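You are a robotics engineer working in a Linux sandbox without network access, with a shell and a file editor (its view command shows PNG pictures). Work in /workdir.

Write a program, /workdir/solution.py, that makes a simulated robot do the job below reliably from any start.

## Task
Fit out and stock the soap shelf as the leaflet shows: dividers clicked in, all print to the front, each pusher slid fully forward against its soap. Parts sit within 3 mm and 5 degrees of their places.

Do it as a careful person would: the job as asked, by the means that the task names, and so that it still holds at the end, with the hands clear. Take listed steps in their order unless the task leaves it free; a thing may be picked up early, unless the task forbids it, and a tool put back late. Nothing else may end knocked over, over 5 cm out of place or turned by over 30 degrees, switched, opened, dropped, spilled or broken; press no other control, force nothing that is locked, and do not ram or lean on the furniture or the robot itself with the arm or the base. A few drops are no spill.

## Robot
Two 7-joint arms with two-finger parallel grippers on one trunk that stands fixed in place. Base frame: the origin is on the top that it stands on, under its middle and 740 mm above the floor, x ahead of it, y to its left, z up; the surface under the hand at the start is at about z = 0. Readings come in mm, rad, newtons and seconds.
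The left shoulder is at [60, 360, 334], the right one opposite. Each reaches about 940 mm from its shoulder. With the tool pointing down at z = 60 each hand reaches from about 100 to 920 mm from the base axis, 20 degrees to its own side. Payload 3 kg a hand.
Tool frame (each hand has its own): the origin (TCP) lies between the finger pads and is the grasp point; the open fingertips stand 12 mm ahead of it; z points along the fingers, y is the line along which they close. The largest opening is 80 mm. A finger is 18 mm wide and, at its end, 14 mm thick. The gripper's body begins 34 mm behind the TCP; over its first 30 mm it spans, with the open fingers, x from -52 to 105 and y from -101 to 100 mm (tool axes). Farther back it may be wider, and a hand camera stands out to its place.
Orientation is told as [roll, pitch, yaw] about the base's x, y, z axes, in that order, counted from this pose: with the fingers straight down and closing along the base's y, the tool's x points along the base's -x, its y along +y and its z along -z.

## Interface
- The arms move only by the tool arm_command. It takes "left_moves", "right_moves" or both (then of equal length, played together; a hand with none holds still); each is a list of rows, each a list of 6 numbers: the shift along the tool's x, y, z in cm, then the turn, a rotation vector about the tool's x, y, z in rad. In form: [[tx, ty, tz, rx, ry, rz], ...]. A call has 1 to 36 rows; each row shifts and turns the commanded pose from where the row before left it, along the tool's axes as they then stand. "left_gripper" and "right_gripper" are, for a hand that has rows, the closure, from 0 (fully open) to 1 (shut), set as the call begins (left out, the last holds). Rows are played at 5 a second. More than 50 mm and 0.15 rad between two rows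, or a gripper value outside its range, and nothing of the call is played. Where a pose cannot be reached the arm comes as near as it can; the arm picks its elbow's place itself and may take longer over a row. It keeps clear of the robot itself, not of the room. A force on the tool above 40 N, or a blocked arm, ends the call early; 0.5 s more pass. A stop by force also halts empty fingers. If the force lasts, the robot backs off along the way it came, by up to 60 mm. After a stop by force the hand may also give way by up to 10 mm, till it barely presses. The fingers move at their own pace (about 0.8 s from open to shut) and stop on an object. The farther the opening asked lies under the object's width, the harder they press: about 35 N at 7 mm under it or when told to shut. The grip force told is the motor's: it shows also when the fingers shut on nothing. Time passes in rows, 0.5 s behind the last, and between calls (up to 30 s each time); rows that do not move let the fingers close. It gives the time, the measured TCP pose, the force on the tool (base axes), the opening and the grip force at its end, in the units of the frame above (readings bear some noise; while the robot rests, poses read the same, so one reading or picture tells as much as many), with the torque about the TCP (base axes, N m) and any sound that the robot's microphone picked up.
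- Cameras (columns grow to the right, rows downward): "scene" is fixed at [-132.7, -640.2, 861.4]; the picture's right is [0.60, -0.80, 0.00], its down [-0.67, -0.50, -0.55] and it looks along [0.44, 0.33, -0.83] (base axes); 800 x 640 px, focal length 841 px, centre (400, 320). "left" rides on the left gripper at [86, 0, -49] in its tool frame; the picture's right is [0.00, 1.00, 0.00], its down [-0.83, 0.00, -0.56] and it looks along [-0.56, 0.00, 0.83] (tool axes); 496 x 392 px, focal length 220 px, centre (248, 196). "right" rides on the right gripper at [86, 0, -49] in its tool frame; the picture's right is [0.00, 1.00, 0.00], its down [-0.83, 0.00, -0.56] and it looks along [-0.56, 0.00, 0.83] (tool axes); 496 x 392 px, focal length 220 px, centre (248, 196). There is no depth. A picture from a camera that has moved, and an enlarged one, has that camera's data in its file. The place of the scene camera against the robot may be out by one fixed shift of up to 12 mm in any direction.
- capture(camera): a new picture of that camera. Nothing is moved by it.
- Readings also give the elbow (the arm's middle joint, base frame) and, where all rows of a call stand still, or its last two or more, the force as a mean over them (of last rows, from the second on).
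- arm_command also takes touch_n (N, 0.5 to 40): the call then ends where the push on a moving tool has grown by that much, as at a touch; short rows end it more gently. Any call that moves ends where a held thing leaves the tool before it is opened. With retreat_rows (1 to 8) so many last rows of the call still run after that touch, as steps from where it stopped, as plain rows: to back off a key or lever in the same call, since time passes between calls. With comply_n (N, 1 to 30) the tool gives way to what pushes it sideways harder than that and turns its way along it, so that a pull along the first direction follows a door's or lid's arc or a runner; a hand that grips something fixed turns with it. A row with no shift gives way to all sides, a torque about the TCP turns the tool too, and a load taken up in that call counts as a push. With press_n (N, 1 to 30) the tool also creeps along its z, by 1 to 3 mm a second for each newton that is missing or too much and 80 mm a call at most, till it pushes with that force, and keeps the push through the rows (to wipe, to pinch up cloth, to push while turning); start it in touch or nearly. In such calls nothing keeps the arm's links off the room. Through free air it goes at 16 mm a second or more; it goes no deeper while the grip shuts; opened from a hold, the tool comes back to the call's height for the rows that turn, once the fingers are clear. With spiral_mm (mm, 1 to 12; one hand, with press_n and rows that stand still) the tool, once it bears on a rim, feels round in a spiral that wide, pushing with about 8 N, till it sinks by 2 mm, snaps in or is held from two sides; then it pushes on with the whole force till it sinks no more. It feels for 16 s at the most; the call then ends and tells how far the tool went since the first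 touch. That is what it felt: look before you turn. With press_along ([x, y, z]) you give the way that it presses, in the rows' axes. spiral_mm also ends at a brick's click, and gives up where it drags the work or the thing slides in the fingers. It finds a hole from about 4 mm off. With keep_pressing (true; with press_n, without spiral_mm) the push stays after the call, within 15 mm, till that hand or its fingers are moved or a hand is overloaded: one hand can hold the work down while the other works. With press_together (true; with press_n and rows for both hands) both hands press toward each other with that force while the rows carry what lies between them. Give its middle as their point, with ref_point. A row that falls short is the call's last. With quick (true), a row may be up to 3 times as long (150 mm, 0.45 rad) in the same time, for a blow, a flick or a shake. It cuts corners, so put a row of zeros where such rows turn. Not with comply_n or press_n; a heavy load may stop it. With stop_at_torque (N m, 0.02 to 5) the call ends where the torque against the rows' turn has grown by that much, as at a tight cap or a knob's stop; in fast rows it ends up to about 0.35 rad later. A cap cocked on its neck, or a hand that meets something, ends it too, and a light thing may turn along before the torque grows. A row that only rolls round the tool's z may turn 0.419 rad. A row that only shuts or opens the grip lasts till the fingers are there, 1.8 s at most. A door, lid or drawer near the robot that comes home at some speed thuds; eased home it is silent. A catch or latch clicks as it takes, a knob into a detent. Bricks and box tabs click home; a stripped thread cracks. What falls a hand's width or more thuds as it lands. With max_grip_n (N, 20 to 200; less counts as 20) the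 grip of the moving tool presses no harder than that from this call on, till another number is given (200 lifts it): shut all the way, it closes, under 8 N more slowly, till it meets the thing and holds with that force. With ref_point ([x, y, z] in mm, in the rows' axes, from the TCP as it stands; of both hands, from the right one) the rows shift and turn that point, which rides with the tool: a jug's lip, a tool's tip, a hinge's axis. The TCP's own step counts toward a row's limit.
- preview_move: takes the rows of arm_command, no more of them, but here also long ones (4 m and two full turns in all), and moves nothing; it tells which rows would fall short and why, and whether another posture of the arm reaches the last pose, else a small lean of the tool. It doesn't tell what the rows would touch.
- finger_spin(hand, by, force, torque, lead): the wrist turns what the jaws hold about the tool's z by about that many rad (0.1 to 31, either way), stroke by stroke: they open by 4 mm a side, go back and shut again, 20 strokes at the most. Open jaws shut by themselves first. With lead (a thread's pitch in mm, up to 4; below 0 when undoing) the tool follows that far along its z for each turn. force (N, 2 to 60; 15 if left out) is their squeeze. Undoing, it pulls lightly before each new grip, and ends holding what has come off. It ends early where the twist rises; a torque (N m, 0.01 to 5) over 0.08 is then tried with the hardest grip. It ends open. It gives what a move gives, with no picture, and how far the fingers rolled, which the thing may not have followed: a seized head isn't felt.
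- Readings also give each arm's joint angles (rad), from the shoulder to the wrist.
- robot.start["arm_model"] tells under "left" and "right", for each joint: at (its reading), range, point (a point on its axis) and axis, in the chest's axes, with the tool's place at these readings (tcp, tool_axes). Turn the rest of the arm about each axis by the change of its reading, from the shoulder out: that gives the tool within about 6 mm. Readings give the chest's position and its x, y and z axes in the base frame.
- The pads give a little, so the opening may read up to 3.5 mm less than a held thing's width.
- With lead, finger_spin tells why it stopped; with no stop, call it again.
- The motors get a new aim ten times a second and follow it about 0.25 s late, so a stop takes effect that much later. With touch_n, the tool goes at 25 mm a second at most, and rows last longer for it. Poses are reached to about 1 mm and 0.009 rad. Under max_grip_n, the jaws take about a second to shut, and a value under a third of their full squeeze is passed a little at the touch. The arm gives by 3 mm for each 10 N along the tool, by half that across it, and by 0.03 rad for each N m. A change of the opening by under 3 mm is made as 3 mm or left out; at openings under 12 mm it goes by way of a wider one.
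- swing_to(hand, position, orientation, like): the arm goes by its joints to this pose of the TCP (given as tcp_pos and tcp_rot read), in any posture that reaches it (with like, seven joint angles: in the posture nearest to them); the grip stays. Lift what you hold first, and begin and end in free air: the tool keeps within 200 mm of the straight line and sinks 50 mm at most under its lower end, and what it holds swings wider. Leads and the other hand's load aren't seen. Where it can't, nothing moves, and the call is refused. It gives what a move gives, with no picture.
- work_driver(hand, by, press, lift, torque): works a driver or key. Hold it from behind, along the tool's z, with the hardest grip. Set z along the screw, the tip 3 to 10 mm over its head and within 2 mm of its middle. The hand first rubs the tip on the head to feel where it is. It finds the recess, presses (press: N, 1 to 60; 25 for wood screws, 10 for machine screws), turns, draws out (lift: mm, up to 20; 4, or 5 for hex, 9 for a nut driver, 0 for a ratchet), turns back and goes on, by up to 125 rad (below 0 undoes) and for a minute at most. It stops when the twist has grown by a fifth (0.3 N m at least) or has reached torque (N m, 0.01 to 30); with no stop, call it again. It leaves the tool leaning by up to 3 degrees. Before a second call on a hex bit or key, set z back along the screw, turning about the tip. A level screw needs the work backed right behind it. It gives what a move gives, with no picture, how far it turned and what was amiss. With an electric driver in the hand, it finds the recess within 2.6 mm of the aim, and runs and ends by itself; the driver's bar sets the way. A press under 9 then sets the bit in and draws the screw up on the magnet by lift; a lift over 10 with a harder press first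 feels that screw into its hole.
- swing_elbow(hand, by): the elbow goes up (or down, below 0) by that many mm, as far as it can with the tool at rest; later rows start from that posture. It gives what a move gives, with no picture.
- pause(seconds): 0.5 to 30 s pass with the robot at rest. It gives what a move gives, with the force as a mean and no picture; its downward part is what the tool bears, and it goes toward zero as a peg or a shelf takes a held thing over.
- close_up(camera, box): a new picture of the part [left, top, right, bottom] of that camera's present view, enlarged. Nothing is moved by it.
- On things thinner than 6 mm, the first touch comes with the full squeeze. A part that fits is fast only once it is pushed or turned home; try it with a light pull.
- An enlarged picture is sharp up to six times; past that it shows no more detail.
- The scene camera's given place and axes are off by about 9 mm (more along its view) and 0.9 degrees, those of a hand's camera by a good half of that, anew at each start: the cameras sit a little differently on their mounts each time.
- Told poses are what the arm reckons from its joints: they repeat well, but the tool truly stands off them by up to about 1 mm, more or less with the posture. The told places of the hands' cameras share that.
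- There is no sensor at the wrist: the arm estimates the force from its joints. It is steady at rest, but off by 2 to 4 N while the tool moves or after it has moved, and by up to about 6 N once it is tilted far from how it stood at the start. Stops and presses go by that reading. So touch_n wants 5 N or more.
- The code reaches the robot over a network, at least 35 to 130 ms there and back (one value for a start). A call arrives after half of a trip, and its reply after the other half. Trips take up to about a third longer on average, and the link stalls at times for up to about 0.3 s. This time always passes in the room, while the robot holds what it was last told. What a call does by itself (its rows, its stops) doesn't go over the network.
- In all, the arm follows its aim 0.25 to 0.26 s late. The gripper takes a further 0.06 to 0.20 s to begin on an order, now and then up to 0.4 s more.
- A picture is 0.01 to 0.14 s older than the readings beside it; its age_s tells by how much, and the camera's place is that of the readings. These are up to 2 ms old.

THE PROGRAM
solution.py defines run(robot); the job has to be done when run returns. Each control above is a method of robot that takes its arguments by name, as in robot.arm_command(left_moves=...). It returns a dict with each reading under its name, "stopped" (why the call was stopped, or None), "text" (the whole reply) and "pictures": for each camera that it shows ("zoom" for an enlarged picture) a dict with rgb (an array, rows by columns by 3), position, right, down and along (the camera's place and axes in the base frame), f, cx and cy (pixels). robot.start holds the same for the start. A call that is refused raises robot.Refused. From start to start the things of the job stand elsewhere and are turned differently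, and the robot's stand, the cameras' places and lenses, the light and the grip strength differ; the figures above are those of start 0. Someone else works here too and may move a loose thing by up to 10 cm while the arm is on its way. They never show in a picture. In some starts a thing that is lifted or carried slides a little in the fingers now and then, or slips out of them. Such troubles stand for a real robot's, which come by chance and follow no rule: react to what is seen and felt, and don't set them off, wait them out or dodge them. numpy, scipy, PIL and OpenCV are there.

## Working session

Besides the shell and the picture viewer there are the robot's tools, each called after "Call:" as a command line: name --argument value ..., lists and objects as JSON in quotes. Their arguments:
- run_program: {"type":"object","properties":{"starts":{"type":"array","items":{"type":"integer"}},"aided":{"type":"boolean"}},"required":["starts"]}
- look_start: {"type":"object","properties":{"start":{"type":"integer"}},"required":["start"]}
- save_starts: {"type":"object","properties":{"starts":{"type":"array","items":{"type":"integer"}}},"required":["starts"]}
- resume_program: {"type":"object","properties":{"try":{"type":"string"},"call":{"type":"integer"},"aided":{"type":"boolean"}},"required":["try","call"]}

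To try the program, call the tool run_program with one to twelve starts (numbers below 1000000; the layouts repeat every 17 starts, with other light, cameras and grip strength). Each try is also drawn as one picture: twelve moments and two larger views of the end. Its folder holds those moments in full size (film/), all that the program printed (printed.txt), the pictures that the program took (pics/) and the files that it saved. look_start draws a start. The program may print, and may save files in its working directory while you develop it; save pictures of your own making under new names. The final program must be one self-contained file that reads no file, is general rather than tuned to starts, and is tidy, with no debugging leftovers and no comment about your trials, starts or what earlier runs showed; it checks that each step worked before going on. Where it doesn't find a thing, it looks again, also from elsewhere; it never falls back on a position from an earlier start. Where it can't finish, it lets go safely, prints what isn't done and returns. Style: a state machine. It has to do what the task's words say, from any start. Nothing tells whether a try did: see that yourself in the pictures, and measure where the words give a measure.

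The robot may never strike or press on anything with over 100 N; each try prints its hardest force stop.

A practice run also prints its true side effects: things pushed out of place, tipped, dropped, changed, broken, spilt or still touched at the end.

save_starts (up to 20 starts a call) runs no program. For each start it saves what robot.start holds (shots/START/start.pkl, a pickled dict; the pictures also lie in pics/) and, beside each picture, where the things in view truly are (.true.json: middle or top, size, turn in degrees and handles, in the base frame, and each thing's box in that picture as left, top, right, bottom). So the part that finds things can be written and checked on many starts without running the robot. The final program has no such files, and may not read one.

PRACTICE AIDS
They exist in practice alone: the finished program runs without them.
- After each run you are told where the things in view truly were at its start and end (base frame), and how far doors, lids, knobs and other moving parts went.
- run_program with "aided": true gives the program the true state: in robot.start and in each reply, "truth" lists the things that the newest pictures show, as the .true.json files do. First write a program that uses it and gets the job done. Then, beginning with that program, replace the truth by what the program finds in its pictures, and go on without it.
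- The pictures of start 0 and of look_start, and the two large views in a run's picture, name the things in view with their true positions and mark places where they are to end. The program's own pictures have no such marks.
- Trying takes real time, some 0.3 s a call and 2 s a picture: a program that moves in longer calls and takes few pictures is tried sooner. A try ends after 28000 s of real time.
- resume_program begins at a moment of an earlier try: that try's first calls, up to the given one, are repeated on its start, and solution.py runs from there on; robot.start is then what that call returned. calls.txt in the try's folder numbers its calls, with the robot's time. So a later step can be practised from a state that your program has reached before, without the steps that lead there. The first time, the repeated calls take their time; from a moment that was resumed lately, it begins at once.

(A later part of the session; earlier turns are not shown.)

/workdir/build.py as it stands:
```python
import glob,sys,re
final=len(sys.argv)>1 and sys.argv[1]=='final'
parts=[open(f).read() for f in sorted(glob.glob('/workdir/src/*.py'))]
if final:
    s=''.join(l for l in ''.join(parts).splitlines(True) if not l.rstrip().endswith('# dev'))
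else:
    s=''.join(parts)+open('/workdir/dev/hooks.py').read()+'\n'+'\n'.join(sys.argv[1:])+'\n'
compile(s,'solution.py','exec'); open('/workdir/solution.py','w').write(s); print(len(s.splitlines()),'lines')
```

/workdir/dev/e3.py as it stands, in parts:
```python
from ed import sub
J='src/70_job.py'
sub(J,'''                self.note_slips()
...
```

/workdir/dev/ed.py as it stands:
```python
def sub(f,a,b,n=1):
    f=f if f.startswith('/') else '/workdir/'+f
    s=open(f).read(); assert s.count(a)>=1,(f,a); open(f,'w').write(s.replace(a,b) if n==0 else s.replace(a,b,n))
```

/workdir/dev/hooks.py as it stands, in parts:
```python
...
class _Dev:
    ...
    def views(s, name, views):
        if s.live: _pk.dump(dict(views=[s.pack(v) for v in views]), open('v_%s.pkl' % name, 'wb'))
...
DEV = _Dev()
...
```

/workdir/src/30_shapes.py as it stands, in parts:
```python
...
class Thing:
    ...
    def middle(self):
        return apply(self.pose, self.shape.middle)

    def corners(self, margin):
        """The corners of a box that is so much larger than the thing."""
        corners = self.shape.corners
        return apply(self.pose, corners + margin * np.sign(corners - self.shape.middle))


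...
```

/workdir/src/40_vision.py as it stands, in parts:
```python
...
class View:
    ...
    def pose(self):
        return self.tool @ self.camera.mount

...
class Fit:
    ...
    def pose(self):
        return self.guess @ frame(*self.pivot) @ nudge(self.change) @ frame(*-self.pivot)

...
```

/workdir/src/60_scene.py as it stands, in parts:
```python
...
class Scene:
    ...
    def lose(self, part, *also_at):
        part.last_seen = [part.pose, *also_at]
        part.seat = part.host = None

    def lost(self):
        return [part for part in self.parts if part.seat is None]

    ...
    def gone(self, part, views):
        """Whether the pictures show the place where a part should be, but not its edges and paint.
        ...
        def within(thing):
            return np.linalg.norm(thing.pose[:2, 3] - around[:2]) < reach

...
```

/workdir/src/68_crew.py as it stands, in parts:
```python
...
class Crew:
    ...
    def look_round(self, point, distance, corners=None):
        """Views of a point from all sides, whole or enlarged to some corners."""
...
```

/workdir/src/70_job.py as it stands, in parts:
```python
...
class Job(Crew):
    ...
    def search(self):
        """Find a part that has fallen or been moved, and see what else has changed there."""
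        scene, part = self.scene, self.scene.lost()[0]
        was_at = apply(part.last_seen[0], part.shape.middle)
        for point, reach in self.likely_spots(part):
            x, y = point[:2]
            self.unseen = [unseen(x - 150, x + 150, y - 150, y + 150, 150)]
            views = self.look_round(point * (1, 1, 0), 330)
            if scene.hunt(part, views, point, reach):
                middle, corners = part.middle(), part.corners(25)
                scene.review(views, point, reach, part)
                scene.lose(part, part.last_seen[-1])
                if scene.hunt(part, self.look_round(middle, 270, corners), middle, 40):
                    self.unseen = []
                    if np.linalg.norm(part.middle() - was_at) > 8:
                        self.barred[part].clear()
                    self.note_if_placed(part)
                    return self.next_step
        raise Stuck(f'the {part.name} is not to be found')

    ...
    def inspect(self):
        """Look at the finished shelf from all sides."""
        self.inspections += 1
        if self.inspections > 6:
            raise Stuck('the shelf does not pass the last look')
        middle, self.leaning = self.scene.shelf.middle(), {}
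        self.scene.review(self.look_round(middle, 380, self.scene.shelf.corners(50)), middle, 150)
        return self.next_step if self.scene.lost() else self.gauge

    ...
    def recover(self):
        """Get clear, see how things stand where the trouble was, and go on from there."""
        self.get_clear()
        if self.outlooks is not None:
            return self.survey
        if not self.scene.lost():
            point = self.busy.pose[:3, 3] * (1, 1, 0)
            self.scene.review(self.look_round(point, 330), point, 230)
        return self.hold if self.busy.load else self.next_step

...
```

```bash
cd /workdir; cat src/60_scene.py
```

```text
# ------------------------------------------------------------------------ what stands where

FACING_ROBOT = np.radians(np.arange(-60, 61, 2))
ANY_WAY = np.radians(np.arange(-90, 90, 10))
STORED_LOOKS = {DIVIDER: ('ridge', (56,)), STOP: ('dark', (22, 34, 46)),
                TICKET: ('flavour', (22, 33)), SIGN: ('red', (112, 130, 150))}
MOST_LEAN = {TICKET: 0.15, STOP: 0.09, SIGN: 0.07}      # what the play of a slot allows


class Scene:
    """All that is known of the things on the table, and how they are found in pictures."""

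    def __init__(self):
        self.shelf = Thing('shelf', SHELF, None)
        self.leaflet = Thing('leaflet', LEAFLET, None)
        self.rack = Thing('rack', RACK, None)
        self.holder = Thing('holder', HOLDER, None)
        self.stand = Thing('stand', STAND, None)
        self.pushers = [Thing(f'{f} pusher', PUSHER, frame(PUSHER_HOME, y, RUNNER_Z), self.shelf, f)
                        for f, y in LANE_Y.items()]
        self.boxes = [Thing(f'{f} soap', BOX, None, None, f) for f in FLAVOURS * 2]
        self.parts = self.boxes + [Thing('sign', SIGN, frame(z=STORED_Z), self.stand)]
        self.parts += [Thing('divider', DIVIDER, frame(0, y, STORED_Z), self.rack)
                       for y in (-54, -18, 18, 54)]
        self.parts += [Thing('front stop', STOP, frame(x, 0, STORED_Z), self.holder)
                       for x in (20, 60, 100)]
        self.parts += [Thing('ticket', TICKET, frame(x, 0, STORED_Z), self.holder)
                       for x in (-100, -60, -20)]
        self.fixtures = [Thing('post', POST, frame()), Thing('boom', BOOM, frame(z=105, pitch=-0.227)),
                         Thing('wall', Shape([(0, 50, -900, 900, 0, 900)], spacing=500), frame(WALL_X))]
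        self.fixtures += [Thing('arm base', ARM_BASE, frame(60, y)) for y in (360, -360)]
        self.likeliest = None          # the spot that looked most like the thing last looked for

    def things(self, *without):
        """The things whose place is known and that no hand holds."""
        every = [self.shelf, self.leaflet, self.rack, self.holder, self.stand]
        every += self.fixtures + self.pushers + self.parts
        return [t for t in every if t not in without and t.host not in without and t.stands()]

    def contents(self, host):
        return [part for part in self.parts if part.host is host]

    def near(self, pose, *without):
        """Blocks of the things that may hide something at this pose."""
        held = [part for part in self.parts if part.held() and part not in without]
        return blocks_of(t for t in self.things(*without) + held
                         if np.linalg.norm(t.pose[:2, 3] - pose[:2, 3]) < 350)

    def vacant(self, ground, *without):
        """The cells of the ground that other things do not take up."""
        taken = [(t.pose, t.shape.bounds + (0, 0, 0, 0, -50, 50)) for t in self.things(*without)
                 if t.host is None and t.name not in ('post', 'boom', 'leaflet')]
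        if self.leaflet.stands():
            taken.append((self.leaflet.pose @ inverse(LEAFLET_SEAT), (0, 400, -210, 210, 0, 50)))
        return ground.clear_of(taken, 8)

    def best_fit(self, views, thing, shape, spots, spread, least_score, least_support=0.5):
        """Of the spots where a thing's paint is seen, the pose at which its edges fit best too."""
        self.likeliest = spots[0][1][:3, 3]
        fits = [(score, Fit(views, shape, pose, spread, self.near(pose, thing))) for score, pose in spots]
        DEV.log('   candidates', [(round(float(s), 2), round(float(f.support), 2), f.pose[:2, 3].round()) for s, f in fits])  # dev
        fits = [(score + fit.support, fit) for score, fit in fits
                if score > least_score and fit.support > least_support]
        return max(fits, key=lambda entry: entry[0])[1].pose if fits else None

    def find_shelf(self, views, ground):
        strip = ground.column(views, 'green', [STRIP_Z]), [(-124.5, -108.5, -112, 112)]
        score, pose = ground.spots([strip], 12, FACING_ROBOT, 1, 60)[0]
        self.likeliest = pose[:3, 3]
        fits = [Fit([view], SHELF, pose, (20, 25, 9, 0.02, 0.02, 0.06),
                    blocks_of(self.pushers + self.contents(self.shelf)) if self.shelf.stands() else [])
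                for view in views]
        fit = max(fits, key=lambda fit: fit.support * min(fit.visible, 400))
        DEV.log('   shelf', round(score, 2), round(fit.support, 2), fit.visible)  # dev
        if score > 0.2 and fit.support > 0.7 and fit.visible > 120:
            return on_table(fit.pose)
        return None

    def find_leaflet(self, views, ground):
        behind = (ground.xy[..., 0] > self.shelf.pose[0, 3] + 100) & (ground.xy[..., 0] < WALL_X - 110)
        foot = ground.column(views, 'whole white', [8]), [(0, 20, -210, 210)]
        spots = ground.spots([foot], 24, FACING_ROBOT[15:-15], 3, 60, behind)
        return self.best_fit(views, self.leaflet, LEAFLET, [(s, pose @ LEAFLET_SEAT) for s, pose in spots],
                             (10, 35, 4, 0, 0.02, 0.04), 0.3, 0.25)

    def find_holder(self, holder, views, ground):
        """The rack, the holder or the stand, by the parts that are still in it."""
        contents, vacant, footprints = self.contents(holder), self.vacant(ground, holder), []
        for shape, (cue, heights) in STORED_LOOKS.items():
            top = np.add(max(shape.blocks, key=lambda block: block[5])[:4], (-1, 1, -1, 1))
            tops = [top + part.seat[:2, 3].repeat(2) for part in contents if part.shape is shape]
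            if tops:
                footprints.append((ground.column(views, cue, heights) * vacant, tops))
        spots = ground.spots(footprints, 14, FACING_ROBOT, 3, 15, vacant)
        along = {RACK: (20, 6), HOLDER: (6, 10), STAND: (6, 25)}[holder.shape]
        return self.best_fit(views, holder, Group(contents), spots, (*along, 0, 0, 0, 0.06), 0.15)

    def find_box(self, box, views, ground):
        column = ground.column(views, 'whole ' + box.flavour, (10, 44, 80))
        spots = ground.spots([(column, [BOX.bounds[:4]])], 10, ANY_WAY, 2, 25,
                             self.vacant(ground, box))
        return self.best_fit(views, box, BOX, spots, (7, 7, 0, 0, 0, 0.3), 0.3)

    def find(self, thing, views, ground):
        """Look for a thing that stands on the table, and note its pose if it is there."""
        if thing.shape is BOX:
            pose = self.find_box(thing, views, ground)
        elif thing in (self.rack, self.holder, self.stand):
            pose = self.find_holder(thing, views, ground)
        else:
            pose = (self.find_shelf if thing is self.shelf else self.find_leaflet)(views, ground)
        DEV.found(thing, pose)  # dev
        if pose is not None:
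            thing.put(pose, None)
            if thing.shape is BOX:
                thing.flips = BOX.flips(Z)
                self.orient(thing, views)
        return pose is not None

    def orient(self, part, views):
        """Of the poses that look alike in outline, keep those that the print allows."""
        if len(part.flips) > 1:
            blocks = self.near(part.pose, part)
            scores = np.array([read_print(views, part, part.pose @ flip, blocks)
                               for flip in part.flips])
            order = np.argsort(-np.nan_to_num(scores, nan=0.3), kind='stable')
            if scores[order[0]] > 0.45 and not scores[order[1]] > scores[order[0]] - 0.18:
                order = order[:1]
            elif np.isnan(scores).any():
                order = [k for k in order if not scores[k] < 0.3]
            DEV.log('   orient', part.name, scores, order)  # dev
            first = part.flips[order[0]]
            part.seat = part.seat @ first
            part.flips = [inverse(first) @ part.flips[k] for k in order]

    def lose(self, part, *also_at):
        part.last_seen = [part.pose, *also_at]
        part.seat = part.host = None

    def lost(self):
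        return [part for part in self.parts if part.seat is None]

    def hunt(self, part, views, around, reach):
        """Look for a part in any attitude, and note its pose if it is there."""
        hunt = Hunt(views, part, self.things(part))
        pose = hunt.run(around, reach, part.last_seen)
        if pose is None and len(views) > 3:
            hunt.drop_dissenter(around, reach)
            pose = hunt.run(around, reach, part.last_seen)
        if pose is None:
            return False
        pose = part.shape.levelled(pose)
        part.put(pose, None)
        flips = part.shape.flips(*((Z,) if part.shape in (DIVIDER, SIGN) else (X, Y, Z)))
        flips.sort(key=lambda flip: -np.trace((pose @ flip)[:3, :3].T @ part.last_seen[-1][:3, :3]))
        part.seat = pose @ flips[0]
        part.flips = [inverse(flips[0]) @ flip for flip in flips[:4 if part.shape in PRINTS else 1]]
        self.orient(part, views)
        DEV.found(part, part.pose)  # dev
        return True

    def sight(self, host, views, spread):
        """Correct the pose of the shelf or of a holder, and give it as seen; None if it isn't there.

        A shelf whose own edges are hidden is known by its dividers, or else taken to be unmoved.
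        """
        contents, blocks = self.contents(host), self.near(host.pose, host)
        if host is self.shelf:
            blocks += blocks_of(self.pushers + contents)
            dividers = [part for part in contents if part.shape is DIVIDER]
            fit = steady_fit(views, SHELF, host.pose, spread, blocks)
            if fit.visible < 150 and dividers:
                fit = steady_fit(views, Group(dividers), host.pose, spread, blocks + blocks_of([host]))
            if fit.visible < 100:
                DEV.log('   shelf hidden')  # dev
                return host.pose
        elif host is self.stand:
            fit = Fit(views, STAND, host.pose, spread, blocks + blocks_of(contents))
        else:
            fit = Fit(views, Group(contents), host.pose, spread, blocks + blocks_of([host]))
        DEV.fit(host.name, fit)  # dev
        if fit.support < 0.6:
            return None
        seen = on_table(fit.pose)
        shift = abs(apply(seen, host.shape.corners) - host.corners(0)).max()
        host.seat = between(host.seat, seen, 0.3) if host is self.shelf and shift < 6 else seen
        return fit.pose

    def pose_of(self, part, views, shift, turn_by):
        """The pose near the known one at which a resting part is seen; None if it isn't there."""
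        if part.host is self.stand:    # edge-on from above, the sign is better known by its stand
            return None if self.sight(self.stand, views, (shift, shift, 1, 0, 0, turn_by)) is None else part.pose
        vertical = abs(part.pose[2, :3])
        spread = np.r_[shift + (1.5 - shift) * vertical, 0.03 + (turn_by - 0.03) * vertical]
        fit = Fit(views, part.shape, part.pose, spread, self.near(part.pose, part), part.shape.middle)
        DEV.fit('resting ' + part.name, fit)  # dev
        return part.shape.levelled(fit.pose) if fit.support > 0.5 else None

    def sight_part(self, part, views, shift, turn_by):
        """Correct the pose of a part that rests by itself, and tell whether it is there."""
        pose = self.pose_of(part, views, shift, turn_by)
        if pose is not None:
            part.put(pose, None)
            self.orient(part, views)
        return pose is not None

    def pose_in_air(self, part, guess, views, shift):
        """The pose of a held part as the other hand's camera sees it."""
        fit = Fit(views, part.shape, guess, np.repeat((shift, shift / 50), 3),
                  self.near(guess, part), part.shape.middle)
        DEV.fit('offered ' + part.name, fit)  # dev
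        if fit.support < 0.5:
            raise Trouble(f'the {part.name} is not seen in the hand')
        return fit.pose

    def sight_load(self, part, views, first=False):
        """Correct the seat of a part that may have slid between the fingers; False if it is in doubt.

        Seen edge-on, a divider tells less and a plain plate nothing; nor does a much hidden part.
        """
        closing, flat_side = abs(part.seat[1, :3]), part.pose[:3, np.argmin(part.shape.high)]
        plain = part.shape is BOX or any(abs(unit(view.pose[:3, 3] - part.middle()) @ flat_side) > 0.3
                                         for view in views)
        others, points = self.near(part.pose, part), apply(part.pose, part.shape.points)
        in_sight, in_view = (sum(view.sees(points, blocks)[1].sum() for view in views)
                             for blocks in (others, []))
        if in_sight < 0.7 * in_view or not (plain or part.shape is DIVIDER):
            return True

        def fit(shift, tilt, sunk=0.0, swung=0.0):
            return Fit(views, part.shape, part.host.pose @ frame(z=sunk, pitch=swung) @ part.seat,
                       np.r_[0.7 + shift * (1 - closing), 0.015 + tilt * closing],
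                       others, inverse(part.seat)[:3, 3])

        still, slid = fit(1.5, 0), fit(12, 0.3)
        if max(still.support, slid.support) < 0.75:
            swings = np.linspace(-2.2, 2.2, 12) if part.host.grip.edgewise and still.support < 0.55 else ()
            slid = max([slid, fit(26, 0.55), fit(6, 0.15, 10), fit(6, 0.15, 18)]
                       + [fit(14, 0.3, 0, swung) for swung in swings], key=lambda fit: fit.support)
        DEV.held(part)  # dev
        DEV.fit('held ' + part.name, still)  # dev
        if slid.support > still.support + 0.05 or still.support < 0.6: DEV.fit('wide ' + part.name, slid)  # dev
        if slid.support > max(0.75, still.support + (0.1 if plain else 0.2)):
            DEV.log('   SLID')  # dev
            part.put(slid.pose, part.host)
        elif first and plain and still.support > 0.7:
            part.put(still.pose, part.host)
        elif plain and still.support < 0.5:
            return False
        self.orient(part, views)
        return True

    def calibrate(self, camera, views):
        """Settle a camera's seat and the shelf's pose on views of it; tell whether they were enough."""
        spread = np.array([28, 28, 28, 0.03, 0.03, 0.04])
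        for share, least in ((1, 0.6), (0.3, 0.7), (0.1, 0.8), (0.1, 0.8)):
            fits = [Fit([view], SHELF, self.shelf.pose, spread * share, blocks_of(self.pushers))
                    for view in views]
            DEV.log('  supports', [round(float(f.support), 2) for f in fits])  # dev
            marks = [mark for fit in fits if fit.support > least for mark in fit.marks]
            if len(marks) < 3:
                return False
            self.shelf.seat = calibrate(camera, self.shelf.pose, marks)
        DEV.log('calibrated', step_of(inverse(camera.drawn) @ camera.mount) * (1, 1, 1, 1e3, 1e3, 1e3), step_of(self.shelf.pose) * (1, 1, 1, 1e3, 1e3, 1e3))  # dev
        return True

    def gone(self, part, views):
        """Whether the pictures show the place where a part should be, but not its edges and paint.

        A divider that has toppled leaves its paint there, so only its edges count.
        """
        others, lean = self.near(part.pose, part), MOST_LEAN.get(part.shape)
        spread = (1.5, 2, 1.5, 0.03, lean, 0.03) if lean and part.host else (4, 4, 2, 0.06, 0.06, 0.08)
        fit = Fit(views, part.shape, part.pose, spread, others, (0, 0, 10))
        if fit.visible < 0.3 * len(part.shape.points):
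            return False
        if part.shape is DIVIDER:
            DEV.fit('review ' + part.name, fit)  # dev
            return fit.support < 0.6
        paint = np.concatenate([likeness(view, part)[view.render(part.shape.placed(fit.pose))[0]
                                                     < view.render(others + view.hands)[0]] for view in views])
        DEV.fit('review ' + part.name, fit, len(views) == 1 or fit.support < 0.5)  # dev
        DEV.log('   paint %.2f' % paint.mean())  # dev
        return fit.support + paint.sum() / (len(paint) + 1) < 0.95

    def lean_of(self, part, shelf, view):
        """How far the top of a plate stands behind the middle of its slot, by its paint from above.

        None if that is more than the slot allows.
        """
        seated = shelf @ part.seat
        others = self.near(seated, part)
        votes, depth = 2 * view.cue(paints_of(part)[0]) - 1, view.render(others + view.hands)[0]
        poses = [seated @ frame(z=10, pitch=lean) @ frame(z=-10)
                 for lean in np.linspace(-1.5, 1.5, 61) * MOST_LEAN[part.shape]]
        pose = max(poses, key=lambda pose: votes[view.render(part.shape.placed(pose))[0] < depth].sum())
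        lean = apply(inverse(seated) @ pose, part.shape.height * Z)[0]
        DEV.fit('lean ' + part.name, Fit([view], part.shape, seated, (0.5, 1.5, 0.7, 0.005, 0.2, 0.01), others, (0, 0, 10)))  # dev
        DEV.log('   LEAN', part.name, '%.1f mm' % lean, 'true', (DEV.true_of(part) or {}).get('tilt'))  # dev
        return None if pose is poses[0] or pose is poses[-1] else lean

    def review(self, views, around, reach, just_found=None):
        """Bring the things near a point up to date. Parts that have left their pose become lost."""
        def within(thing):
            return np.linalg.norm(thing.pose[:2, 3] - around[:2]) < reach

        for host in filter(within, (self.shelf, self.rack, self.holder, self.stand)):
            contents = self.contents(host)
            if (contents or host is self.shelf) and self.sight(host, views, (10, 10, 1, 0, 0, 0.08)) is None:
                others = self.near(host.pose, host) + blocks_of(contents)
                DEV.fit('body ' + host.name, Fit(views, host.shape, host.pose, (4, 4, 1, 0, 0, 0.03), others))  # dev
                if Fit(views, host.shape, host.pose, (4, 4, 1, 0, 0, 0.03), others).support < 0.62:
                    self.find(host, views, ground_round(host.pose[:3, 3]))
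        loose = [part for part in self.parts if part.stands() and part is not just_found
                 and (part.shape, part.host) != (DIVIDER, self.shelf)]
        for part in [part for part in loose if within(part) and self.gone(part, views)]:
            self.lose(part)

    def name_tickets(self, views):
        """Give each ticket in the holder the flavour whose colour it shows."""
        tickets = [part for part in self.contents(self.holder) if part.shape is TICKET]
        face = np.mgrid[-1.6:2:3.2, -24:25:4, 16:33:4].reshape(3, -1).T
        share = np.zeros((len(tickets), len(FLAVOURS)))
        for (k, ticket), view in itertools.product(enumerate(tickets), views):
            pixels, seen = view.sees(apply(ticket.pose, face), self.near(ticket.pose))
            if seen.any():
                share[k] += [sample(view.cue(flavour), pixels)[seen].sum() for flavour in FLAVOURS]
        best = max(itertools.permutations(range(3)), key=lambda order: share[range(3), order].sum())
        DEV.log('   tickets', share.round(), best)  # dev
        for ticket, k in zip(tickets, best):
            ticket.flavour, ticket.name = FLAVOURS[k], FLAVOURS[k] + ' ticket'
```

```bash
cd /workdir; cat src/68_crew.py; sed -n 1,45p src/65_plans.py
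```

```text
# ------------------------------------------------------------------------ both arms together

OUTLOOKS = (((430, 390, 0.6), (430, 100, 0.6)), ((400, 480, 0.2), (330, 200, 0.15)),
            ((260, 330, -0.1), (540, 20, 0.75)))


class Crew:
    """The two arms among the things: how they get about, meet and look round."""

    def __init__(self, robot):
        self.arms = left, right = Arm(robot, 'left'), Arm(robot, 'right')
        left.other, right.other = right, left
        self.scene = Scene()
        self.unseen = [unseen(0, 440, -700, 700, 165), unseen(440, 740, -700, 700, 275)]

    def obstacles(self, *without):
        return self.scene.things(*without) + self.unseen

    def go(self, arm, path):
        """Bring the tool to the end of a path, in a posture from which rows can follow it back."""
        things = self.obstacles()
        postures, costs = Space(arm, things, arm.balls()).postures(path)
        costs = costs + 0.4 * np.linalg.norm(postures - arm.q, axis=1)
        for _ in range(4):
            if np.isfinite(costs).any():
                q = postures[costs.argmin()]
                if arm.travel(things, q, path[-1]) and (len(path) == 1 or arm.can_follow(path[-2::-1])):
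                    return True
                costs[abs(postures - q).max(1) < 0.3] = np.inf
        return False

    def park(self, arm, busy_at=frame(400)):
        """Send an arm to rest; after the other one, should that be in its way."""
        def rests(one):
            q = one.rest_for(busy_at)
            return abs(one.q - q).max() < 0.2 or one.travel(self.obstacles(), q, one.chain.tool_pose(q))

        if not (rests(arm) or rests(arm.other) and rests(arm)):
            raise Trouble(f'the {arm.side} arm finds no way to its rest')

    def visit(self, arm, poses):
        """Go to the first of these poses that the arm reaches with ease."""
        space = Space(arm, self.obstacles(), arm.balls())
        return any((space.postures([pose])[1] < 2.5).any() and self.go(arm, [pose]) for pose in poses)

    def back_off(self):
        """Take the hands apart if they are together, and up if they are among the things."""
        for arm in sorted(self.arms, key=lambda arm: arm.load is not None):
            if not arm.load and apart(arm.pose, arm.other.pose)[0] < 190:
                arm.glide(behind(arm.pose, 90), 15)
            from_body = min(((arm.pose[:3, 3] - one.chain.shoulder) * (1, 1, 0) for one in self.arms),
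                            key=np.linalg.norm)
            for aside in (0, 5, 8, 15):
                missing = SAFE_Z - Space(arm, self.obstacles(), arm.balls()).lowest(arm.q[None])[0]
                if missing > 15:
                    arm.glide(frame(*aside * unit(from_body)) @ arm.pose, touch_n=7)
                    arm.glide(above(arm.pose, min(30, missing)), 8)
                    arm.glide(raised(arm.pose, max(0, missing - 30)), 20)

    def meet(self, giver, tools):
        """Hold the load out, and bring the other hand behind one of these tool poses on it."""
        for q, pose, tool in meetings(giver, tools, self.obstacles())[:4]:
            self.park(giver.other, pose)
            if (giver.travel(self.obstacles(), q, pose)
                    and self.go(giver.other, path_from(giver.load.pose @ tool, 110, behind))):
                return True
        return False

    def look_over(self, outlooks):
        """Views of the whole table."""
        views = []
        for arm in sorted(self.arms, key=lambda arm: -arm.outward * arm.pose[1, 3]):
            self.park(arm)
        for arm in (arm for arm in self.arms if not arm.load):
            for x, y, pitch in outlooks:
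                if self.go(arm, [frame(x, y * arm.outward, 480, pitch=pitch) @ FINGERS_DOWN]):
                    views += arm.look_widely()
            if arm.camera.table is None:
                arm.look().learn_table()
            self.park(arm)
        return views

    def look_across(self, arm):
        """A view, if one can be had, of the flat side of a held plate from the other hand."""
        bearing = np.arctan2(arm.pose[1, 1], arm.pose[0, 1])
        poses = [viewpoint(arm.load.middle(), distance, bearing + swerve + side, lean)
                 for lean in (-35, -20) for swerve in (0.5, -0.5, 0, 0.9, -0.9)
                 for side in (0, np.pi) for distance in (300, 380)]
        if not self.visit(arm.other, poses):
            return []
        view = arm.other.look(arm.load.corners(12))
        self.park(arm.other, arm.pose)
        return [view]

    def look_round(self, point, distance, corners=None):
        """Views of a point from all sides, whole or enlarged to some corners."""
        views, yaws = [], [2.4, 0.8, -0.8, -2.4]
        for arm in sorted(self.arms, key=lambda arm: -arm.outward * point[1]):
            if not arm.load and len(views) < 3:
                self.park(arm.other, frame(*point))
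                for yaw in sorted(yaws, key=lambda yaw: yaw * np.sign(yaw_of(arm.pose @ FINGERS_DOWN)),
                                  reverse=True):
                    poses = [viewpoint(point, distance + more, yaw + swerve, lean)
                             for lean in (-15, 0, 20) for more in (0, 70) for swerve in (0, 0.4, -0.4)]
                    if self.visit(arm, poses):
                        views.append(arm.look(corners))
                        yaws.remove(yaw)
        DEV.views('round%04d' % DEV.count, views)  # dev
        return views


# ------------------------------------------------------------------- the leaflet and the grips

class Place:
    """Where the leaflet wants a part: its seat in the shelf, and the height at which it enters."""

    def __init__(self, name, shape, x, y, z, rim, flavour=None):
        self.name, self.shape, self.flavour = name, shape, flavour
        self.seat, self.rim, self.part = frame(x, y, z), rim, None

    def takes(self, part):
        return (part.shape, part.flavour) == (self.shape, self.flavour)

    def fill(self, part, shelf):
        self.part, part.seat, part.host = part, self.seat, shelf

    def filled(self):
        return self.part is not None and self.part.seat is self.seat


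def leaflet_steps():
    """The places in the leaflet's order. Within one list the order is free."""
    def boxes(x, which):
        return [Place(f'{which} {f} soap', BOX, x, y, RUNNER_Z, 64, f) for f, y in LANE_Y.items()]

    def tickets(*flavours):
        return [Place(f'{f} ticket', TICKET, TICKET_X, LANE_Y[f], SEAT_Z, STRIP_Z, f)
                for f in flavours]

    return [[Place('divider', DIVIDER, 0, y, SEAT_Z, RAIL_Z) for y in DIVIDER_Y],
            [Place('front stop', STOP, STOP_X, y, SEAT_Z, RAIL_Z) for y in LANE_Y.values()],
            boxes(LANE_FRONT + 20, 'first'), boxes(LANE_FRONT + 76, 'second'),
            [Place(f'{f} pusher', PUSHER, LANE_FRONT + 64, y, RUNNER_Z, None, f)
             for f, y in LANE_Y.items()],
            tickets('rose', 'ocean'), tickets('lemon'),
            [Place('sign', SIGN, SIGN_X, 0, SEAT_Z, RAIL_Z)]]


PINCH_OVERLAPS = {13: 0.5, 8: 0.7, 5: 1, 2.6: 2}      # how far the fingers reach over a part: its cost
OVERLAPS = {TICKET: {13: 0, 9: 1, 5: 2, 4: 2.5}, BOX: {24: 0, 17: 1}, STOP: {21: 0, 15: 0.8, 10: 1.8},
            SIGN: {21: 0, 15: 0.8, 10: 1.8}, DIVIDER: {21: 0, 15: 0.8, 10: 1.8, 6: 4}}


class Grip:
```

```bash
cd /workdir/dev && python3 - <<'E'
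from ed import sub
sub('src/60_scene.py', '''        """Bring the things near a point up to date. Parts that have left their pose become lost."""
''', '''        """Bring the holders near a point up to date, and give the parts that seem to have left their pose."""
''')
sub('src/60_scene.py', '''        for part in [part for part in loose if within(part) and self.gone(part, views)]:
            self.lose(part)
''', '''        return [part for part in loose if within(part) and self.gone(part, views)]
''')
sub('src/68_crew.py', '''        DEV.views('round%04d' % DEV.count, views)  # dev
        return views
''', '''        DEV.views('round%04d' % DEV.count, views)  # dev
        return views

    def review(self, views, around, reach, just_found=None):
        """Note which parts near a point are lost. What seems gone from the shelf gets a closer look first."""
        scene = self.scene
        for part in scene.missing(views, around, reach, just_found):
            if part.host is not scene.shelf or scene.gone(
                    part, self.look_round(part.middle(), 270, part.corners(25)) or views):
                scene.lose(part)
''')
sub('src/60_scene.py', 'def review(self, views, around, reach, just_found=None):', 'def missing(self, views, around, reach, just_found):')
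sub('src/70_job.py', '                scene.review(views, point, reach, part)', '                self.review(views, point, reach, part)')
sub('src/70_job.py', 'self.scene.review(self.look_round(middle, 380', 'self.review(self.look_round(middle, 380')
sub('src/70_job.py', 'self.scene.review(self.look_round(point, 330)', 'self.review(self.look_round(point, 330)')
E
cd /workdir; grep -n "review" src/*.py dev/hooks.py | cut -c1-140; cat dev/res.sh; ls runs 2>/dev/null | tail -3; ls -d */ | head -30
```

```text
src/50_arms.py:246:        text = self.robot.preview_move(**moves)['text']
src/50_arms.py:247:        if 'every row is in reach' not in text: DEV.log('   preview', text[:200])  # dev
src/60_scene.py:280:            DEV.fit('review ' + part.name, fit)  # dev
src/60_scene.py:284:        DEV.fit('review ' + part.name, fit, len(views) == 1 or fit.support < 0.5)  # dev
src/68_crew.py:113:    def review(self, views, around, reach, just_found=None):
src/70_job.py:108:                self.review(views, point, reach, part)
src/70_job.py:492:        self.review(self.look_round(middle, 380, self.scene.shelf.corners(50)), middle, 150)
src/70_job.py:585:            self.review(self.look_round(point, 330), point, 230)
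#!/bin/bash
# res.sh RUN STATE [nth from end] : prints snapshot and call number
d=/workdir/runs/$1; n=${3:-1}
line=$(grep -n "^== $2 " $d/log.txt | tail -$n | head -1); ln=${line%%:*}; c=$(echo "$line" | sed 's/.*call \([0-9]*\).*/\1/')
r=$(head -$ln $d/log.txt | grep -c '^refused')
printf "%s/s%04d_%s.pkl call %d\n" $d $c $2 $((c-r))
063_start459
063_start460
063_start461
dev/
pics/
runs/
shots/
src/
start0/
v/
```

```bash
cd /workdir; grep -a -n "^== recover\|TROUBLE\|^== search\|STUCK" runs/063_start454/log.txt | cut -c1-120 | tail; dev/res.sh 063_start454 recover 1
```

```text
866:TROUBLE the shelf is not where it was
868:== recover  call 874 t=1439 real=1104
927:== search  call 928 t=1526 real=1162
1019:TROUBLE no grip has served for the front stop
1021:== recover  call 1025 t=1671 real=1457
1026:STUCK no grip serves for the front stop
/workdir/runs/063_start454/s1025_recover.pkl call 1021
```

```bash
cd /workdir; dev/res.sh 063_start454 recover 2; sed -n 855,930p runs/063_start454/log.txt | cut -c1-150 | grep -av "^call\|^  [0-9]" | head -50
```

```text
/workdir/runs/063_start454/s0874_recover.pkl call 870
== carry  call 859 t=1418 real=1088
== insert  call 862 t=1422 real=1091
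   fit 147 shelf sup 0.96 n 649 d [-1.63 -0.92  0.84] [ 2.2  0.8 -3.1]
    swing r [ 452. -549.  384.] [-1.04 -0.31  0.48  2.2   0.26  1.41 -1.  ] dq 0.06  
    swing r [ 540. -393.  388.] [-0.75 -0.05  0.57  1.94  0.27  1.58 -1.73] dq 0.17  
    swing r [ 452. -547.  387.] [-1.08 -0.32  0.51  2.2   0.28  1.41 -1.02] dq 0.06  
    swing r [ 314. -652.  382.] [-1.4  -0.6   0.45  2.46  0.3   1.25 -0.3 ] dq 0.07  
   TRUE sign d [1.  1.2 0.2] tilt 0 believed 0.2 
   fit 148 held sign sup 0.87 n 870 d [-0.57  2.33  2.29] [ 9.7 15.3  0.7]
    glide l [ 432.1 -153.3  181.8] err [-0.4  0.4 -0.1] [ 0.  3. -3.] F [1. 0. 2.] w 3.1 {'touch_n': 9} 
   fit 149 shelf sup 0.52 n 320 d [-0.52 -0.19  0.12] [ 0.1 -0.1 -2.9]
TROUBLE the shelf is not where it was
PRINT the shelf is not where it was; trying again
== recover  call 874 t=1439 real=1104
    glide l [ 431.7 -152.9  181.7] err [0. 0. 0.] [0. 0. 0.] F [1. 0. 2.] w 3.1 {'touch_n': 7} 
    glide l [ 431.4 -152.9  211.7] err [ 0.3 -0.7 -0.4] [0. 0. 0.] F [-1.  1. -2.] w 3.1  
    glide l [ 431.7 -153.6  269.5] err [-0.6  0.1  0.5] [0. 0. 0.] F [-2.  2. -1.] w 3.1  
    swing r [ 538. -266.  295.] [-0.11 -0.03  0.3   2.17 -0.    1.2  -2.51] dq 0.12  
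    swing r [475. -79. 255.] [ 0.25  0.07  0.37  2.17 -0.08  1.12 -2.45] dq 0.08  
    swing r [450. -72. 261.] [ 0.21 -0.02  0.44  2.26 -0.07  1.06 -1.64] dq 0.14  
    swing r [ 366. -220.  246.] [-0.58 -1.19  1.05  2.9   1.24  1.22 -1.24] dq 0.07  
   fit 150 shelf sup 0.88 n 1437 d [-0.02 -0.11 -0.57] [0.  0.  0.3]
   fit 151 review rose soap sup 0.88 n 438 d [-0.89  0.22  0.69] [ 0.7  7.3 -1.4]
   paint 0.97
   fit 152 review lemon soap sup 0.85 n 400 d [ 0.67 -0.14  0.84] [  8.8 -13.3   0.4]
   paint 0.94
   fit 153 review ocean soap sup 0.84 n 440 d [0.11 0.15 0.5 ] [8.  2.3 5.1]
   paint 0.91
   fit 154 review rose soap sup 0.88 n 597 d [-1.11 -0.04  1.05] [ 5.1 21.4  6.6]
   paint 0.95
   fit 155 review lemon soap sup 0.91 n 529 d [-0.31 -0.52  1.05] [ 6.8 13.6  1.3]
   paint 0.89
   fit 156 review ocean soap sup 0.86 n 587 d [-0.07  0.46  0.88] [ 0.1 10.9 -7.7]
   paint 0.85
   fit 157 review front stop sup 0.46 n 168 d [0.01 0.13 0.08] [-0.8  3.  -5.4]
   paint 0.36
   fit 158 review ocean ticket sup 0.97 n 234 d [ 0.35 -0.62  0.25] [16.6 25.5  1.4]
   paint 0.54
   fit 159 review rose ticket sup 0.98 n 245 d [-0.26  1.72 -0.45] [-3.7  8.7 -5.2]
   paint 0.64
   fit 160 review lemon ticket sup 0.93 n 349 d [0.38 0.5  0.57] [ 2.8 65.1  2.3]
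   paint 0.84
== hold  call 899 t=1479 real=1131
== carry  call 900 t=1479 real=1132
    swing r [ 501. -397.  292.] [-0.72 -0.25  0.56  2.39  0.3   1.09 -1.67] dq 0.07  
    swing r [ 431. -551.  338.] [-1.06 -0.42  0.5   2.43  0.3   1.17 -0.98] dq 0.06  
    swing r [ 314. -652.  382.] [-1.4  -0.6   0.45  2.46  0.3   1.25 -0.3 ] dq 0.07  
== insert  call 906 t=1492 real=1139
   fit 161 shelf sup 0.94 n 150 d [-0.86 -0.45  0.18] [ 0.9  1.1 -1.4]
    swing r [ 452. -548.  385.] [-1.03 -0.31  0.47  2.2   0.26  1.41 -0.99] dq 0.05  
```

```bash
cd /workdir; python3 build.py "DEV.opts=dict(resume='/workdir/runs/063_start454/s0874_recover.pkl')" && echo ok
```

```text
2937 lines
ok
```

Call:
resume_program --try "063_start454" --call 870 --aided true

```text
start 454: the program ran to its end; ended at 1644 s after 126 calls; force stops 0; side effects: none; picture: runs/064_start454/film.png
truly, at the start (base frame, mm): front stop middle [320.0, -568.0, 27.0], turned -103.0 degrees; rose soap ticket middle [242.0, -550.0, 21.0], turned -103.0 degrees; rose soap box middle [567.0, 177.0, 44.0], turned 30.0 degrees; rose soap box middle [279.0, 89.0, 44.0], turned 62.0 degrees; front stop middle [359.0, -577.0, 27.0], turned -103.0 degrees; lemon soap ticket middle [281.0, -559.0, 21.0], turned -103.0 degrees; lemon soap box middle [113.0, 177.0, 44.0], turned -11.0 degrees; lemon soap box middle [482.0, 75.0, 44.0], turned 3.0 degrees; front stop middle [398.0, -586.0, 27.0], turned -103.0 degrees; ocean soap ticket middle [203.0, -541.0, 21.0], turned -103.0 degrees; ocean soap box middle [291.0, 342.0, 44.0], turned -10.0 degrees; ocean soap box middle [197.0, 8.0, 44.0], turned -18.0 degrees; offer sign middle [428.0, 172.0, 82.0], turned -91.0 degrees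; divider middle [292.0, -318.0, 30.0], turned -102.0 degrees; divider middle [284.0, -353.0, 30.0], turned -102.0 degrees; divider middle [276.0, -388.0, 30.0], turned -102.0 degrees
truly, at the end (base frame, mm): front stop middle [272.0, -83.0, 35.0], turned -89.0 degrees; rose soap ticket middle [234.0, -84.0, 29.0], turned -90.0 degrees; rose soap box middle [294.0, -84.0, 60.0], turned -90.0 degrees; rose soap box middle [326.0, -84.0, 60.0], turned -90.0 degrees; front stop middle [273.0, -216.0, 35.0], turned -90.0 degrees; lemon soap ticket middle [233.0, -150.0, 29.0], turned -90.0 degrees; lemon soap box middle [326.0, -150.0, 60.0], turned -90.0 degrees; lemon soap box middle [294.0, -151.0, 60.0], turned -90.0 degrees; front stop middle [271.0, -150.0, 35.0], turned -90.0 degrees; ocean soap ticket middle [234.0, -216.0, 29.0], turned -89.0 degrees; ocean soap box middle [294.0, -216.0, 60.0], turned -90.0 degrees; ocean soap box middle [326.0, -216.0, 60.0], turned -90.0 degrees; offer sign middle [433.0, -149.0, 90.0], turned -90.0 degrees; divider middle [350.0, -117.0, 38.0], turned -90.0 degrees; divider middle [350.0, -51.0, 38.0], turned -90.0 degrees; divider middle [350.0, -183.0, 38.0], turned -90.0 degrees
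truly, parts that move: left pusher slides from 0 (shut) to 118 (open) mm: 58 at the start, 58 to 58 on the way, 58 at the end; middle pusher slides from 0 (shut) to 118 (open) mm: 58 at the start, 58 to 58 on the way, 58 at the end; right pusher slides from 0 (shut) to 118 (open) mm: 58 at the start, 58 to 58 on the way, 58 at the end
The shelf is fitted out and stocked.
```

```bash
cd /workdir; python3 build.py; n=$(grep -a -n "TROUBLE" runs/063_start455/log.txt | tail -4); echo "$n" | cut -c1-140; ln=$(grep -a -n "TROUBLE.*ticket" runs/063_start455/log.txt | head -1 | cut -d: -f1); sed -n "$((ln-32)),$((ln+3))p" runs/063_start455/log.txt | cut -c1-170
```

```text
2937 lines
568:TROUBLE the lemon soap has slipped out of the right hand
613:TROUBLE the lemon soap has slipped out of the right hand
904:TROUBLE the lemon ticket has slipped out of the left hand
959:TROUBLE no grip has served for the lemon ticket
    glide r [230.8 -15.6  59.5] err [-0.3 -0.4 -0.2] [-3. -0. -0.] F [-0.  1.  0.] w 51.5 {'touch_n': 10} 
    glide r [230.8 -15.6  57.5] err [-0.2 -0.5 -0.4] [-3. -0. -0.] F [0. 1. 0.] w 51.5 {'touch_n': 10} 
    glide r [230.8 -15.6  56. ] err [0.5 0.5 0. ] [ 5.  1. -1.] F [-1.  0. -0.] w 51.5 {'touch_n': 10} 
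    glide r [231.3 -15.1  45.5] err [0.5 0.2 7.8] [0. 0. 0.] F [-1.  1. -0.] w 51.5 {'touch_n': 7} stopped in row 4 (right hand): TOUCH
   touched ocean ticket (0, 0) [1.01 0.88 9.8 ] 11.0
    glide r [231.8 -14.9  46.3] err [-1.  -0.8  0.4] [0. 0. 0.] F [ 0. -0.  0.] w 51.5 {'touch_n': 13, 'comply_n': 1} 
   complied [0.   0.08 3.2 ]
    glide r [230.8 -15.7  45.5] err [ 0.   0.1 -0.3] [0. 0. 0.] F [-0.  0. -1.] w 51.5 {'touch_n': 10} 
   seated [0.   0.18 1.7 ] 
== release  call 913 t=1424 real=1016
    glide r [230.8 -15.7  75.2] err [ 0.3 -0.7 -0.6] [0. 0. 0.] F [-0.  1. -1.] w 58.5  
    glide r [230.8 -15.7 148.2] err [ 0.1 -0.1  0.7] [0. 0. 0.] F [-0.  1. -2.] w 58.5  
   fit 156 review ocean ticket sup 0.97 n 166 d [ 0.88  0.27 -0.07] [-3.2 61.4  1.7]
   paint 0.47
== next_step  call 917 t=1429 real=1018
== choose  call 917 t=1429 real=1018
  plan lemon ticket [ 326. -347.] lemon ticket cost 7.4 [('left', 'Z/y o5 l0 a0', 0, 121), ('left', 'Z/y o5 l0 a0', 6, 113)]
== approach  call 917 t=1429 real=1030
   fit 157 holder sup 0.98 n 164 d [-0.78 -0.99  0.4 ] [ 0.  -0.  -4.5]
== grasp  call 926 t=1454 real=1037
    glide l [ 325.  -348.4   63. ] err [ 0.6 -0.5  0.1] [-5. -1. -2.] F [-1.  2.  0.] w 67.8  
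   fit 158 resting lemon ticket sup 1.00 n 164 d [0.63 0.26 1.14] [ -0.4 -10.1   5. ]
    glide l [ 325.6 -348.    55.1] err [0.5 0.4 0.4] [4. 1. 1.] F [-2.  2.  2.] w 67.8  
    glide l [ 325.6 -348.    45.1] err [ 0.6 -0.7 -0.1] [-5. -1.  2.] F [-2.  2.  3.] w 67.8 {'touch_n': 7} 
   closed 51.2 [-1.5  1.8  2.9] [ 0.5   0.75  0.14 -0.    0.   -0.  ]
    glide l [ 326.2 -348.6   75. ] err [-1.1  0.4 -0.4] [0. 0. 0.] F [-1.  0. -1.] w 51.2  
    glide l [ 326.2 -348.5  166. ] err [ 0.9  0.1 -0.1] [0. 0. 0.] F [-1.  1.  1.] w 51.2  
== hold  call 933 t=1467 real=1043
   TRUE lemon ticket d [ 0.3 -0.4 -1.5] tilt 0 believed 0.3 
   fit 159 held lemon ticket sup 1.00 n 232 d [ 0.14  0.22 -0.1 ] [ 4.1  3.7 -4.8]
== carry  call 934 t=1467 real=1043
    swing l [ 263. -202.  210.] [-0.06  1.14  1.49  1.99 -1.07  1.15 -1.16] dq 0.05  
TROUBLE the lemon ticket has slipped out of the left hand
PRINT the lemon ticket has slipped out of the left hand; trying again
== recover  call 938 t=1473 real=1047
== next_step  call 939 t=1477 real=1047
```

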